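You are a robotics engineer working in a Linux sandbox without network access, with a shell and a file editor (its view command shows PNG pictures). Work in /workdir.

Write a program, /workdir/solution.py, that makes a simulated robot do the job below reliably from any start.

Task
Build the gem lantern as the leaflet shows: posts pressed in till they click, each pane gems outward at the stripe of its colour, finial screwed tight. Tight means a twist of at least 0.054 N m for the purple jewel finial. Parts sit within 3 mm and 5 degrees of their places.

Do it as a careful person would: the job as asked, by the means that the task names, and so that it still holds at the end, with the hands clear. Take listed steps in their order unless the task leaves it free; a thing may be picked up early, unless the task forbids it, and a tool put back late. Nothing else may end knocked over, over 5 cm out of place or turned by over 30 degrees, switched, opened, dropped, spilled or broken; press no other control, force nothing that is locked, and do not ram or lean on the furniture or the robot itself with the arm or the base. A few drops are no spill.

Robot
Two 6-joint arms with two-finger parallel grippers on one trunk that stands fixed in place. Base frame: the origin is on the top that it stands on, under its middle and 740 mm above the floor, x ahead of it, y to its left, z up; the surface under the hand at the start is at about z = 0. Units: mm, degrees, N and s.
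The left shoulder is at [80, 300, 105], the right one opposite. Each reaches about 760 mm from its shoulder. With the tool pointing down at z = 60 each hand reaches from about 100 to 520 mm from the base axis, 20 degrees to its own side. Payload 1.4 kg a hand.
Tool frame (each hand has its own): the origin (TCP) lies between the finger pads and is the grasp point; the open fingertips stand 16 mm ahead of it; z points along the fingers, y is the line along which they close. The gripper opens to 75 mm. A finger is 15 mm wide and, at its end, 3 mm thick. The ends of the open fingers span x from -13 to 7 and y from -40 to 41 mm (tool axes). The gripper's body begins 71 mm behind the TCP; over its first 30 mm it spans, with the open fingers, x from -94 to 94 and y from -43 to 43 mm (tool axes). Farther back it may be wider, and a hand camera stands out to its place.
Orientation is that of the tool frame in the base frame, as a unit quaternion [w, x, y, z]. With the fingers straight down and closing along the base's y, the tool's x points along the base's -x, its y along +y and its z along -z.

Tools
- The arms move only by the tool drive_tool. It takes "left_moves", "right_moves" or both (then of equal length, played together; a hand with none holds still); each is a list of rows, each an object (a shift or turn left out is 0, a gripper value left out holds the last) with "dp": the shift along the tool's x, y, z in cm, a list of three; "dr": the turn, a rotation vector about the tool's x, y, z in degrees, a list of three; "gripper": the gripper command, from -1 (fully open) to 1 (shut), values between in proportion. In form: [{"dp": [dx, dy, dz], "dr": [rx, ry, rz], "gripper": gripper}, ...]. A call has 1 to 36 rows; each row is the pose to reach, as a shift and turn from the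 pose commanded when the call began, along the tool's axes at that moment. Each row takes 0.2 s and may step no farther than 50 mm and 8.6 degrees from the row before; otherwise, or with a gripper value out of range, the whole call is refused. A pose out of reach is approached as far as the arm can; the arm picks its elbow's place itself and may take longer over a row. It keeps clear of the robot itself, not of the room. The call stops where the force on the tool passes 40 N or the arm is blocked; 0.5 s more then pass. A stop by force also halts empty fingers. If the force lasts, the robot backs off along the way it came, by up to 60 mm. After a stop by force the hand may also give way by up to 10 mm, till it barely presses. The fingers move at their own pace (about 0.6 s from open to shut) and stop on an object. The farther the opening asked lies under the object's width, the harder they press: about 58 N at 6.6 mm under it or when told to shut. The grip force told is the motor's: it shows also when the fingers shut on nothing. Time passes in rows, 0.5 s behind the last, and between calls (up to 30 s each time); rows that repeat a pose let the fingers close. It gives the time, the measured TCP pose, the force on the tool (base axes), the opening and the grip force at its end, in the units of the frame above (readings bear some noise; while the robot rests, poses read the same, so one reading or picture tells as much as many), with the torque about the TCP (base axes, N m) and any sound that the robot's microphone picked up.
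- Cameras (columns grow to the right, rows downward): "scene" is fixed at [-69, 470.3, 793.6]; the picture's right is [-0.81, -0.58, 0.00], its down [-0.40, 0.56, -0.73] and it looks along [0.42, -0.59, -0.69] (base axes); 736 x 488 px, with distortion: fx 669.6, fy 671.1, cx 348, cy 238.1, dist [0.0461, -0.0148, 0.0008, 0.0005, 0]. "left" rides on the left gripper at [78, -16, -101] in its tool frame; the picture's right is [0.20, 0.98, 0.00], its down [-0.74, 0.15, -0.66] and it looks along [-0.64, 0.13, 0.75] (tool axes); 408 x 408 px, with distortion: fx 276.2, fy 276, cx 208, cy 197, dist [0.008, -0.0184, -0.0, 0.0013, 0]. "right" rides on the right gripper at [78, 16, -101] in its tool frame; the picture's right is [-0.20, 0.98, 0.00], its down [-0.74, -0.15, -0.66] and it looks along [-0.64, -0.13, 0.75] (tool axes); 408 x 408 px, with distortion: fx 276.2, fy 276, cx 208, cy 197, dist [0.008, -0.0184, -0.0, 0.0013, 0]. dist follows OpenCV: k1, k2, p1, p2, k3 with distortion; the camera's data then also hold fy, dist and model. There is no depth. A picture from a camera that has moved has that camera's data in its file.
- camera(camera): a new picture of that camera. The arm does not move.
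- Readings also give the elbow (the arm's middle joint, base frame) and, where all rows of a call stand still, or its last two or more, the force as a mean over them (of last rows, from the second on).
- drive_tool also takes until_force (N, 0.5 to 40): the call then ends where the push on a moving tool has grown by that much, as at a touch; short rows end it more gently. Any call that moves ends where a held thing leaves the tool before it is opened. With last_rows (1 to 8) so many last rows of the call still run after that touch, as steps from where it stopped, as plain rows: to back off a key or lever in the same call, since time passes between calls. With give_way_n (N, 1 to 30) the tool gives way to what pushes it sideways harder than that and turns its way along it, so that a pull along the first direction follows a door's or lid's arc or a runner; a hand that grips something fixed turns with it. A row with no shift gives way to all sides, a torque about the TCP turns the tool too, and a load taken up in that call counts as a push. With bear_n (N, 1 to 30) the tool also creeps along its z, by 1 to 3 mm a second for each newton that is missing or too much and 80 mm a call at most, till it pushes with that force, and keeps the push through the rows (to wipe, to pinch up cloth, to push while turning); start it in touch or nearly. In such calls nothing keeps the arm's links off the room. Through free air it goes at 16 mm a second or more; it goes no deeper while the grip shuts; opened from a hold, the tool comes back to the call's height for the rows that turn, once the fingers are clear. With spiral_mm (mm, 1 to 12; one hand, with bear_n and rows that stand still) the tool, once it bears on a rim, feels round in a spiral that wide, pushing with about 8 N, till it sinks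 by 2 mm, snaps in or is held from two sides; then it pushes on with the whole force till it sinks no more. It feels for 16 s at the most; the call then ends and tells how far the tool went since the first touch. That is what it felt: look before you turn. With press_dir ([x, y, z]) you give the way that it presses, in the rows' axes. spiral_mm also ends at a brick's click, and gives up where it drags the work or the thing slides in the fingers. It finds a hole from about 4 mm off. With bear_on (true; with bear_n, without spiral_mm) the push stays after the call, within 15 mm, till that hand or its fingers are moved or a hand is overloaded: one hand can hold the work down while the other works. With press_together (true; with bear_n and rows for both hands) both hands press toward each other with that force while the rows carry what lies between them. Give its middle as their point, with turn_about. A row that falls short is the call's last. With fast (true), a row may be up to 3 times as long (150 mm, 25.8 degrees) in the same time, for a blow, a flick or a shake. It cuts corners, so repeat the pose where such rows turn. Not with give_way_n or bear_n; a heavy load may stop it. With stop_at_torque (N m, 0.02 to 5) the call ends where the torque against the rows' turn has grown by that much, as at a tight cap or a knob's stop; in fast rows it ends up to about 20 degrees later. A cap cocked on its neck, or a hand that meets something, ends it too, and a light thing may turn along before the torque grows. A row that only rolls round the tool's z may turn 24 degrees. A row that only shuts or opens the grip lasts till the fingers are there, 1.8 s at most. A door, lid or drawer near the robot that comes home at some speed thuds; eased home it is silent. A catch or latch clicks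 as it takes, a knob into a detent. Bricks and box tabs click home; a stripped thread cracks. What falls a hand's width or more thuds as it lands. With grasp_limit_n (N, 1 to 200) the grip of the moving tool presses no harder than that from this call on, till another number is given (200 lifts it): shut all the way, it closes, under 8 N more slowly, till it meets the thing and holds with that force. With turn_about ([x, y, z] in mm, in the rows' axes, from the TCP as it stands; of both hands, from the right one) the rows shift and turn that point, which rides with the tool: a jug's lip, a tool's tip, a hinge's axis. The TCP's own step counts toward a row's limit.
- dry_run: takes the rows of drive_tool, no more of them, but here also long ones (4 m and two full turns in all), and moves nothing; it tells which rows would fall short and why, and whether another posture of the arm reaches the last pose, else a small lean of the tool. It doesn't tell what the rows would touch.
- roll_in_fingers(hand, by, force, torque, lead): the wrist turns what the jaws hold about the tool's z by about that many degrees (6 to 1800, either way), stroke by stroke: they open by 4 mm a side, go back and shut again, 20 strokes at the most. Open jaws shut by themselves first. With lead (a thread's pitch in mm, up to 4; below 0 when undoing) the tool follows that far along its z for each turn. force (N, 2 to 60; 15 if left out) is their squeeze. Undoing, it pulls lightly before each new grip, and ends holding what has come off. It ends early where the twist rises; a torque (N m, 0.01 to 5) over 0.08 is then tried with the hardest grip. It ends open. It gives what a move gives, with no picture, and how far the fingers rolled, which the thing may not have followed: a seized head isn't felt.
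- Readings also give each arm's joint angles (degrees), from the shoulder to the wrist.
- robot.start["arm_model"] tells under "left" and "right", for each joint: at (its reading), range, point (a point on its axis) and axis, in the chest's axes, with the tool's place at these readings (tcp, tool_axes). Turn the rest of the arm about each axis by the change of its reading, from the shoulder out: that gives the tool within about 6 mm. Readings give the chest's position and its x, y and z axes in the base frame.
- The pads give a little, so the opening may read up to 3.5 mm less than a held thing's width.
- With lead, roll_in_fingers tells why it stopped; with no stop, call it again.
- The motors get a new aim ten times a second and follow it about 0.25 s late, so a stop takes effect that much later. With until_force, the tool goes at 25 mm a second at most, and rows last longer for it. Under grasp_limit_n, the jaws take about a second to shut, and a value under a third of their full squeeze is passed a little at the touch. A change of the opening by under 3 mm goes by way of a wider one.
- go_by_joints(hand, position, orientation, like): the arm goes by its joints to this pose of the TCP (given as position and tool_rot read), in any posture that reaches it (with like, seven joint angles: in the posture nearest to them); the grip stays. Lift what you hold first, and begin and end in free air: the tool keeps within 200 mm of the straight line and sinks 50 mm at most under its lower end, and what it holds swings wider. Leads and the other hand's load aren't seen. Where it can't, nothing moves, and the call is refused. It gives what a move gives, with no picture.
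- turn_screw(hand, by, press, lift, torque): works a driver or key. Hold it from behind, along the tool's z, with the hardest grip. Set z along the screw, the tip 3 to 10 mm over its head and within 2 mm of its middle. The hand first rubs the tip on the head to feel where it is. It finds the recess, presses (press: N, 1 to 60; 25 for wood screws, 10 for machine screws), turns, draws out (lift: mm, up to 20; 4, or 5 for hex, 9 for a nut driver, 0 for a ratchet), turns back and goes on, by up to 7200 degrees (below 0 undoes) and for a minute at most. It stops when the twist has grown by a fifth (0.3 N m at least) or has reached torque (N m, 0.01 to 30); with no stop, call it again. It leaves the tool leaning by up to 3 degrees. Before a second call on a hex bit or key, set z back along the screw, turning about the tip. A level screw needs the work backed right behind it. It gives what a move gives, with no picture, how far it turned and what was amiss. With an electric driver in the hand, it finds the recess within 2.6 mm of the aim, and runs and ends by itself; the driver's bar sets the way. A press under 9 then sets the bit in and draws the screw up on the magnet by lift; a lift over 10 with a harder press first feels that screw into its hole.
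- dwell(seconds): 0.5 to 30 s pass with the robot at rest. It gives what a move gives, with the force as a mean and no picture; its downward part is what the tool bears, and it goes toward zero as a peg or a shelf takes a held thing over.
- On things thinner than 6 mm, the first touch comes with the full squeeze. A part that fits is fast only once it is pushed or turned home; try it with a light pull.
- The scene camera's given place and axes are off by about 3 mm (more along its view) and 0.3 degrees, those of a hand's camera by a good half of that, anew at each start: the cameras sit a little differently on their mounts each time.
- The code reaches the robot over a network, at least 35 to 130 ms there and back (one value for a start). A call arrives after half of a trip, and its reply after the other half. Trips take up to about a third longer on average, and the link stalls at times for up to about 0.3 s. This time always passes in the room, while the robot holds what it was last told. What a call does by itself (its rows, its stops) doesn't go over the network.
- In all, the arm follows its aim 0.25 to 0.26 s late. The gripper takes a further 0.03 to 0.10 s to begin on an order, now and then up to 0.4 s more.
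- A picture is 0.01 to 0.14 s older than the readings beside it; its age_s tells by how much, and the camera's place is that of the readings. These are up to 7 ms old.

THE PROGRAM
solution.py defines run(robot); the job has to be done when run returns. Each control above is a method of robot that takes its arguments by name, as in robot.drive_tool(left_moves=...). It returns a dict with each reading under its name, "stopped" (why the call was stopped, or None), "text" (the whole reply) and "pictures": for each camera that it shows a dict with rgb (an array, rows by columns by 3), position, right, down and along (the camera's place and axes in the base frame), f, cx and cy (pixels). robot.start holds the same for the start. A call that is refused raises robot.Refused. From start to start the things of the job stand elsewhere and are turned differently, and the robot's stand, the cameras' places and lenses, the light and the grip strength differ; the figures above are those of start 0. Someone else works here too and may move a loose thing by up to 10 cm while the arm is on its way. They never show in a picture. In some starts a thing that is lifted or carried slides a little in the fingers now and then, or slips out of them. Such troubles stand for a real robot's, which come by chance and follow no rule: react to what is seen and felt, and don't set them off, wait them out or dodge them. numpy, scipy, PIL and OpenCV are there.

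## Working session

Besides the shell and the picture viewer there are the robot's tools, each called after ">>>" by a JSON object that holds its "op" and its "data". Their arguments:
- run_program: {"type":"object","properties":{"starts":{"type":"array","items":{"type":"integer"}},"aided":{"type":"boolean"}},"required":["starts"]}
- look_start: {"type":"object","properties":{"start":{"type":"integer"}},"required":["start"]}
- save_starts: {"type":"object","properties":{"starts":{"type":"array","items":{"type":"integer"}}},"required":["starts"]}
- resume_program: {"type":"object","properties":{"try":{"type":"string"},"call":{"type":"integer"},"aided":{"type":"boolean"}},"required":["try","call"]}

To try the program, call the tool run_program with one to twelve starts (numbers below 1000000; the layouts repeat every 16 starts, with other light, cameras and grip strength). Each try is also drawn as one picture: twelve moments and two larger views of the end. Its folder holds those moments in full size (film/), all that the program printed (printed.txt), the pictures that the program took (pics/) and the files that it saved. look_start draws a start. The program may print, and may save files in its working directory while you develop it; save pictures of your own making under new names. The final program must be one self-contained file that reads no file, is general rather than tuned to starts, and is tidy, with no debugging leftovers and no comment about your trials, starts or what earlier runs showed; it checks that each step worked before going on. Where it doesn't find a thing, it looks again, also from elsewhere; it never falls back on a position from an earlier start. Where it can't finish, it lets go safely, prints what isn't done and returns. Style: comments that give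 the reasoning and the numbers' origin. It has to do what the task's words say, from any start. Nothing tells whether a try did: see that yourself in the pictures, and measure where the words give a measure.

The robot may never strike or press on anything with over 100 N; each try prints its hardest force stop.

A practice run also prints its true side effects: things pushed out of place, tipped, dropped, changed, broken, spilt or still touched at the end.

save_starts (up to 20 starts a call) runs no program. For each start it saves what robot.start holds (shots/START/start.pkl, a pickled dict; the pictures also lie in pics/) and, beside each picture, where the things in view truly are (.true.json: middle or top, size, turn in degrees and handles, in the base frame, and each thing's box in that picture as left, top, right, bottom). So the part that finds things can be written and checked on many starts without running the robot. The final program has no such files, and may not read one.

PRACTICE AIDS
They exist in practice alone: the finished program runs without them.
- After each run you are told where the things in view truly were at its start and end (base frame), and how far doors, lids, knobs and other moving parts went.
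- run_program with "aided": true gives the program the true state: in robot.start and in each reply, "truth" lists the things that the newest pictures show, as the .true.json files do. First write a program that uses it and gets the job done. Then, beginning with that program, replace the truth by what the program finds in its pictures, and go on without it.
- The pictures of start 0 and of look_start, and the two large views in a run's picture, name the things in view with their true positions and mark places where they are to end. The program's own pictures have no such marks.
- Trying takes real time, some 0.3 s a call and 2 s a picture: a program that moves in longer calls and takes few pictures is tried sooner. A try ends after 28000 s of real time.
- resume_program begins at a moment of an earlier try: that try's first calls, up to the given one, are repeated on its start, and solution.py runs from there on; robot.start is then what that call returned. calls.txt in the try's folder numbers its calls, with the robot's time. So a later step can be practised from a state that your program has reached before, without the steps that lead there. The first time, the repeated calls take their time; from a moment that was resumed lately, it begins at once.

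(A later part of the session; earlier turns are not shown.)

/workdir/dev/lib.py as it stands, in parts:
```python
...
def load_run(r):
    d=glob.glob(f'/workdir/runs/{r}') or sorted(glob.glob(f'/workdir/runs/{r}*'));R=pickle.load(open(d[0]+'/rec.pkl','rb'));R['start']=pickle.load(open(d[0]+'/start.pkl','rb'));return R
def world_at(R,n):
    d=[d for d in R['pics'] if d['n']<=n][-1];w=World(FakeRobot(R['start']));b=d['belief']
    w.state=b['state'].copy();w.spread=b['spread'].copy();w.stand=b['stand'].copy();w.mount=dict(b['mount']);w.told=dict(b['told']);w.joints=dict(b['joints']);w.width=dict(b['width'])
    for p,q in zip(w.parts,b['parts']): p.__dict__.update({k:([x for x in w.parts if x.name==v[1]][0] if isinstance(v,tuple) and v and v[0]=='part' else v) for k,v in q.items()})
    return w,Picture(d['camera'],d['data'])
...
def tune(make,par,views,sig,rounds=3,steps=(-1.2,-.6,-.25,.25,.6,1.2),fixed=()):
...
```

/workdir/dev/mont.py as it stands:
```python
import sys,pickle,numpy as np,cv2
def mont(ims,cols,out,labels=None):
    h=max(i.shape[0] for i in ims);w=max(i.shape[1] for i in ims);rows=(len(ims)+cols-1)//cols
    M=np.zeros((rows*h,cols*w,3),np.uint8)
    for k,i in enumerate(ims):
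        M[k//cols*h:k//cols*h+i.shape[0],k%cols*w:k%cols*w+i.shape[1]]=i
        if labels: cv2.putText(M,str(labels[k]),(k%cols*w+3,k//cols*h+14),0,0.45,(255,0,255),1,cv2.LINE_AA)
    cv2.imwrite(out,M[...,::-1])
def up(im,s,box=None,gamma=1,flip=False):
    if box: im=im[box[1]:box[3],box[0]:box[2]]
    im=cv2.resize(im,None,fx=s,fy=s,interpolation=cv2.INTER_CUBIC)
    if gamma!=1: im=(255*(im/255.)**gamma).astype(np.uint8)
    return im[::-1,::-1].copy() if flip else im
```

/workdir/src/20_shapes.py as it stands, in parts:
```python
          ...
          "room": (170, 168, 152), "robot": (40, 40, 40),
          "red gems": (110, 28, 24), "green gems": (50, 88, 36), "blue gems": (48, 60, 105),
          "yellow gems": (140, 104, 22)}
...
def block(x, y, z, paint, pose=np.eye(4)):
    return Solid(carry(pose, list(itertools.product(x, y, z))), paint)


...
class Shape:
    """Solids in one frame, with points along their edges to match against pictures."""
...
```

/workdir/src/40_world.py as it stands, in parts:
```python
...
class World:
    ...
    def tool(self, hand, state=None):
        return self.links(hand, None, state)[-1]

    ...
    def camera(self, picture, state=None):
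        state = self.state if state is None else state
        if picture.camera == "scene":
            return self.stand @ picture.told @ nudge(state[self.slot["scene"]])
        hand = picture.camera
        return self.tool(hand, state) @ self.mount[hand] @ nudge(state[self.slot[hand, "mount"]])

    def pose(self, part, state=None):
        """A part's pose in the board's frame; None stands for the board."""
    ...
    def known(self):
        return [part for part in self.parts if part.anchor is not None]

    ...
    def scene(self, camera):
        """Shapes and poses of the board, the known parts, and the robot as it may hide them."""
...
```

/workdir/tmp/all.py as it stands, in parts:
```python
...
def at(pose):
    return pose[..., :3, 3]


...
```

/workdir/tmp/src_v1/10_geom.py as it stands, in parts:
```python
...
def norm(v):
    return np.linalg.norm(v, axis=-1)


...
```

```bash
cd /workdir; grep -E "^     (lower|in) |PLAN|snap|press" runs/012_start5/out.txt | cut -c1-170 | head -70; grep -E "^     (lower|in) |PLAN" runs/014_start5/out.txt runs/015_start5/out.txt| cut -c1-170; cat runs/012_start5/solution.py runs/014_start5/solution.py
```

```text
PLAN candle [('right', np.float64(0.6), 0)]
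     lower 4 [0.7 0.3 3.3] [0.5 0.7 0.2]
     lower 2 [0.2 0.8 1.9] [0.  0.6 0.2]
     lower 0 [ 1.   1.  -0.3] [0.3 1.3 0.1]
     lower -2 [ 0.5  0.9 -1.2] [0.1 1.1 2.9]
     lower -4 [ 0.7  0.4 -1.7] [0.  1.1 4.5]
PLAN post 1 [('left', np.float64(0.8), 15)]
     lower 8.5 [ 0.6 -0.5  8.2] [ 2.  -1.9  0.5]
     lower 4.0 [ 0.1 -0.9  3.6] [ 3.1 -2.8  1.8]
66 L install>seat_post>lower>line 4  t122 [355.7  -4.3 126. ] F [ 3.2 -2.6  5.3] w 17.4 g54  heard: snap
     lower 0.5 [ 0.3 -0.8  2.1] [ 3.2 -2.6  5.3]
PLAN post 2 [('left', np.float64(0.6), 10)]
     lower 8.5 [-1.3  0.1 12.9] [ 0.  -0.9 11.3]
90 L install>seat_post 3 {'bear_n': 4, 'spiral_mm': 4, 'press_dir': [0.171395858200608, -0.003580585753380513, 0.9851957364896277]} t159 [265.3  -5.9 124.5] F [ 1.5 -1.8 
     lower 0.5 [2.9 0.6 1.7] [ 0.5 -0.6  5.6]
PLAN post 3 [('left', np.float64(0.6), 10)]
     lower 8.5 [1.3 0.7 9.6] [ 0.1 -0.4  0.9]
     lower 4.0 [1.2 0.8 4.5] [ 0.9 -1.1  0.2]
     lower 0.5 [1.5 1.4 2. ] [ 1.6 -1.1  2. ]
112 L install>seat_post>press 6  t191 [354.7  87.7 125. ] F [ 0.8 -2.  -0.7] w 17.2 g54  heard: snap
PLAN post 4 [('left', np.float64(0.5), 10)]
     lower 8.5 [0.3 0.9 7.6] [ 1.  -1.   0.1]
     lower 4.0 [1.  0.4 2.9] [ 0.7 -0.5  1.7]
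132 L install>seat_post>lower>line 4  t220 [264.6  83.3 124.1] F [ 2.6 -1.4  8.1] w 17.3 g54  heard: snap
     lower 0.5 [1.2 0.1 1.5] [ 2.6 -1.4  8.1]
PLAN yellow pane [('left', np.float64(1.2), 10)]
     in [-0.4 -0.8 84.1] [0.4 0.2 0.2]
     lower 1 [ 0.5 -1.   1.3] [ 0.3 -0.1  1.5]
     lower -1 [ 0.  -0.7  0.9] [-0.5  0.8  3.9]
     lower -3 [-0.1 -0.5  0.5] [ 0.3 -0.3  8.7]
PLAN blue pane [('left', np.float64(1.3), 20)]
     in [ 0.3 -0.2 85.1] [-0.1 -0.  -0.3]
     lower 1 [1.2 0.6 3.6] [-0.5 -1.4  2.3]
     lower -1 [1.3 0.4 1.8] [-0.7 -1.7  2.3]
PLAN green pane [('right', np.float64(2.8), 10)]
     in [-1.1 -0.3 84.6] [-0.8 -1.  -0.7]
     lower 1 [ 1.  -1.2 -0.2] [1.5 2.1 0. ]
     lower -1 [ 1.  -0.8 -0.7] [-0.4 -0.5  0.4]
     lower -3 [ 0.9 -0.6 -1.5] [ 0.5 -0.2  3.6]
PLAN red pane [('right', np.float64(1.2), 20)]
     in [ 0.8  0.9 83.5] [1.5 1.7 1.6]
     lower 1 [1.3 1.3 1.4] [1.8 2.  4.1]
     lower -1 [1.4 1.2 0.9] [ 0.2 -0.3  5.8]
runs/014_start5/out.txt:PLAN roof [('right', np.float64(1.0), 25)]
runs/014_start5/out.txt:     lower 4 [-0.5  0.   4.6] [1.5 2.1 0.1]
runs/014_start5/out.txt:     lower 2 [-0.4  0.7  2.1] [2.  2.5 0.5]
runs/014_start5/out.txt:     lower 0 [-0.1  0.9  1. ] [2.2 2.  3.5]
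runs/014_start5/out.txt:     lower -2 [0.1 0.7 0.8] [-0.9 -1.1  2.8]
runs/015_start5/out.txt:     lower 7 [-0.9  0.8  8.4] [1.9 2.4 3.9]
runs/015_start5/out.txt:     lower 5 [-0.2  0.5  7.4] [-1.  -1.3  3.8]
import sys; sys.path.insert(0,'/workdir/dev')
from harness import *
from sol import *
def body(rec,B):
    w=B.world
    def ck(n): B.arms['left'].drive([B.arms['left'].aim]);checkpoint(rec,n,B.arms)
    B.install(w.candle,Spot(w.plinth,shift(0,0,-RECESS_DEPTH),30))
    for post,q in zip(w.posts,(3,2,0,1)): B.install(post,Spot(w.plinth,QUARTERS[q]@shift(45,45,0),30))
    ck('posts')
    slot={c:Spot(w.plinth,yawed(y)@shift(45,0,0),SLOT_LIFT) for c,y in STRIPE_YAW.items()}
    for c in ('yellow','blue','green','red'):
        stops=[s._replace(pose=s.pose@yawed(f)) for k,s in slot.items() if not w.panes[k].built for f in (0,180) if (k,f)!=(c,0)]
        B.install(w.panes[c],slot[c],stops)
    ck('panes')
def run(robot): resumed(robot,'008*/ck_a.pkl',body)
import sys; sys.path.insert(0,'/workdir/dev')
from harness import *
from sol import *
def body(rec,B):
    w=B.world;R=B.arms['right'];L=B.arms['left']
    w.put(w.roof,true_pose(rec,w.roof),[3,3,.1,.1,.1,3]);w.put(w.finial,true_pose(rec,w.finial)@yawed(22.5),[3,3,.1,.1,.1,8])
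    B.install(w.roof,Spot(w.plinth,shift(0,0,POST_HEIGHT-TRAY_DEPTH),30))
    R.park();w.snap('scene');print('!',rec.truth['black lantern roof'],rec.truth[[n for n in rec.truth if 'plinth' in n][0]])
    B.scout.view(R,w.finial,80,0);w.look('right',w.finial);R.grip(42)
    checkpoint(rec,'roof',B.arms)
def run(robot): resumed(robot,'012*/ck_panes.pkl',body)
```

```bash
cd /workdir; grep -B4 -E "^ +red pane" runs/012_start5/out.txt | grep -E "PIC|red pane" | cut -c1-150; cd dev; python show.py 012 $(grep -B4 -E "^ +red pane" ../runs/012_start5/out.txt | grep -E "PIC (left|right)" | cut -d' ' -f1 | head -4) s=1.3 c=4
```

```text
206 PIC right install>pick>look
       red pane 0.65 [  95.4 -309.7    9. ] r[  -1.    -0.  -179.7] sd[0.2 0.4 0.1 0.1 0.2 0.2] dcam [ 0.   0.  -0.1]
209 PIC right install>pick>look
       red pane 0.63 [  95.5 -309.6    9. ] r[  -1.     0.  -179.6] sd[0.2 0.4 0.1 0.1 0.1 0.2] dcam [ 0.1  0.  -0.2]
214 PIC right install>seat_pane>hover>look
       red pane 0.79 [-45.   -0.8 146.5] r[  -0.2    0.6 -179.4] sd[0.5 0.2 0.9 0.1 0.4 0.3] dcam [-0.  0.  0.]
221 PIC right install>seat_pane>look
       red pane 0.68 [-45.1  -1.  116.5] r[   0.2    0.4 -180. ] sd[0.5 0.2 0.9 0.1 0.4 0.3] dcam [-0.  0.  0.]
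227 PIC right install>release>look
       red pane 0.45 [-44.7   0.1  33. ] r[  0.   0. 180.] sd[0.7 0.7 1.  0.7 0.7 1. ] dcam [0. 0. 0.]
```

View /workdir/tmp/a.png

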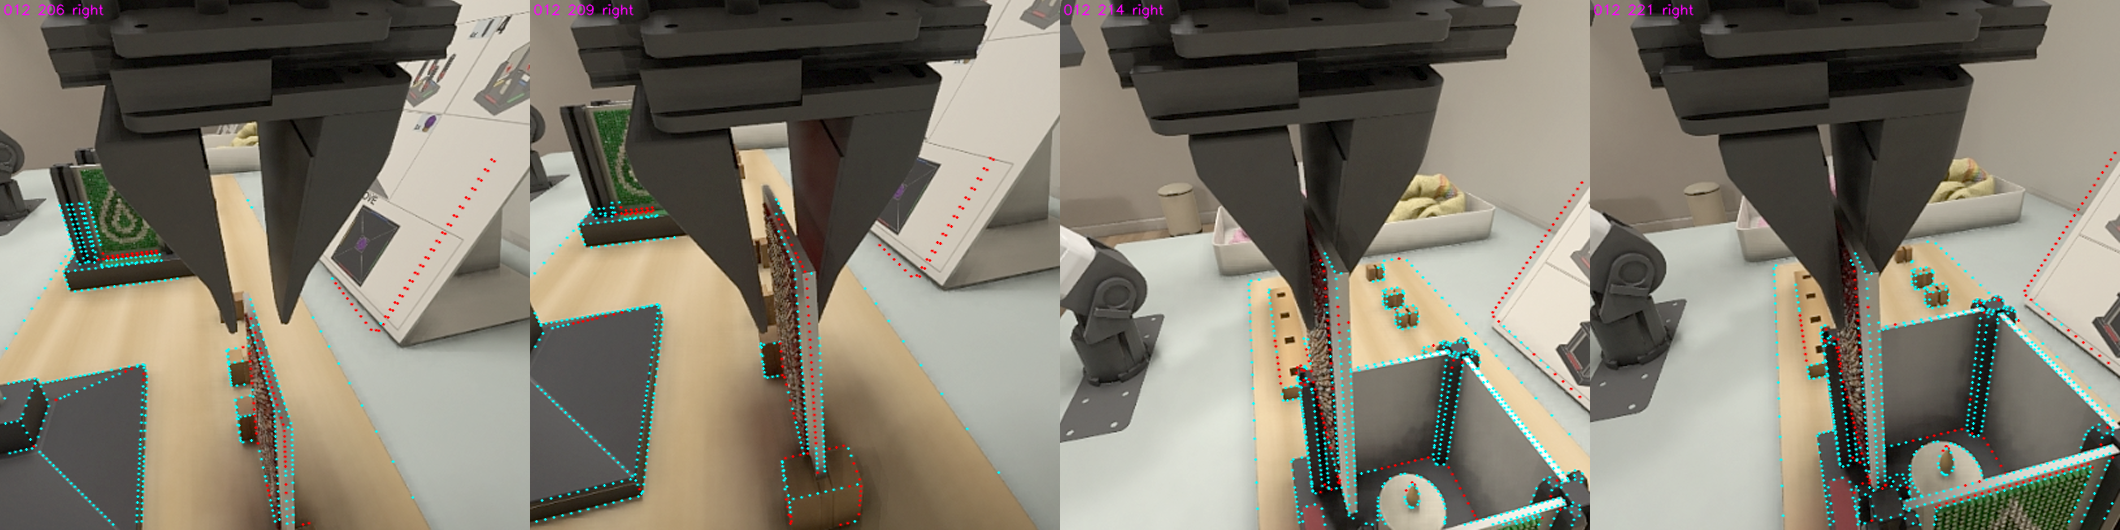

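```bash
cd /workdir/dev; cat > t17.py <<'E'
from lib import *
R=load_run('012');views=[]
for d in R['pics']:
    if d['n']<137 or d['camera']=='scene': continue
    w,p=world_at(R,d['n']);tip=at(w.tool(p.camera))
    pane=min(w.panes.values(),key=lambda q:norm(at(w.pose(q))[:2]-tip[:2]))
    sc=w.scene(p.camera);b=1+w.known().index(pane);sc=[sc[b]]+sc[:b]+sc[b+1:]
    views.append((p,w.camera(p),sc))
def make(a,b,y,h,g,gy,g0,g1): return Shape([block((-a,b),(-y,y),(0,h),'white'),block((b-.1,max(g,b+.1)),(-gy,gy),(g0,g1),'red gems')])
print(len(views))
tune(make,dict(a=1.5,b=1.5,y=39.5,h=98,g=2.3,gy=29.2,g0=3,g1=95),views,[.5,.5,.5,.3,.3,.3],rounds=3,steps=(-.6,-.3,-.15,.15,.3,.6),fixed=('h',))
E
time python t17.py
```

```text
20
[0.85, 0.81, 0.97, 0.96, 0.94, 0.97, 0.96, 0.91, 0.89, 0.97, 0.96, 1.0, 0.9, 1.0, 0.97, 0.8, 0.75, 0.76, 0.66, 0.7] 378
{'a': 1.5, 'b': 1.5, 'y': 39.35, 'h': 98, 'g': 1.7, 'gy': 29.8, 'g0': 2.4, 'g1': 95}
[0.85, 0.83, 0.97, 0.94, 0.96, 0.99, 0.97, 0.91, 0.9, 0.97, 0.96, 1.0, 0.94, 1.0, 0.97, 0.84, 0.82, 0.85, 0.8, 0.76] 469
{'a': 1.5, 'b': 1.5, 'y': 39.35, 'h': 98, 'g': 1.7, 'gy': 29.95, 'g0': 2.25, 'g1': 95}
[0.85, 0.83, 0.97, 0.94, 0.96, 0.99, 0.97, 0.91, 0.89, 0.97, 0.96, 1.0, 0.95, 1.0, 0.97, 0.87, 0.84, 0.85, 0.84, 0.75] 477
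{'a': 1.5, 'b': 1.5, 'y': 39.35, 'h': 98, 'g': 1.7, 'gy': 29.95, 'g0': 2.25, 'g1': 94.85}
real	0m14.038s
user	0m13.897s
sys	0m0.187s
```

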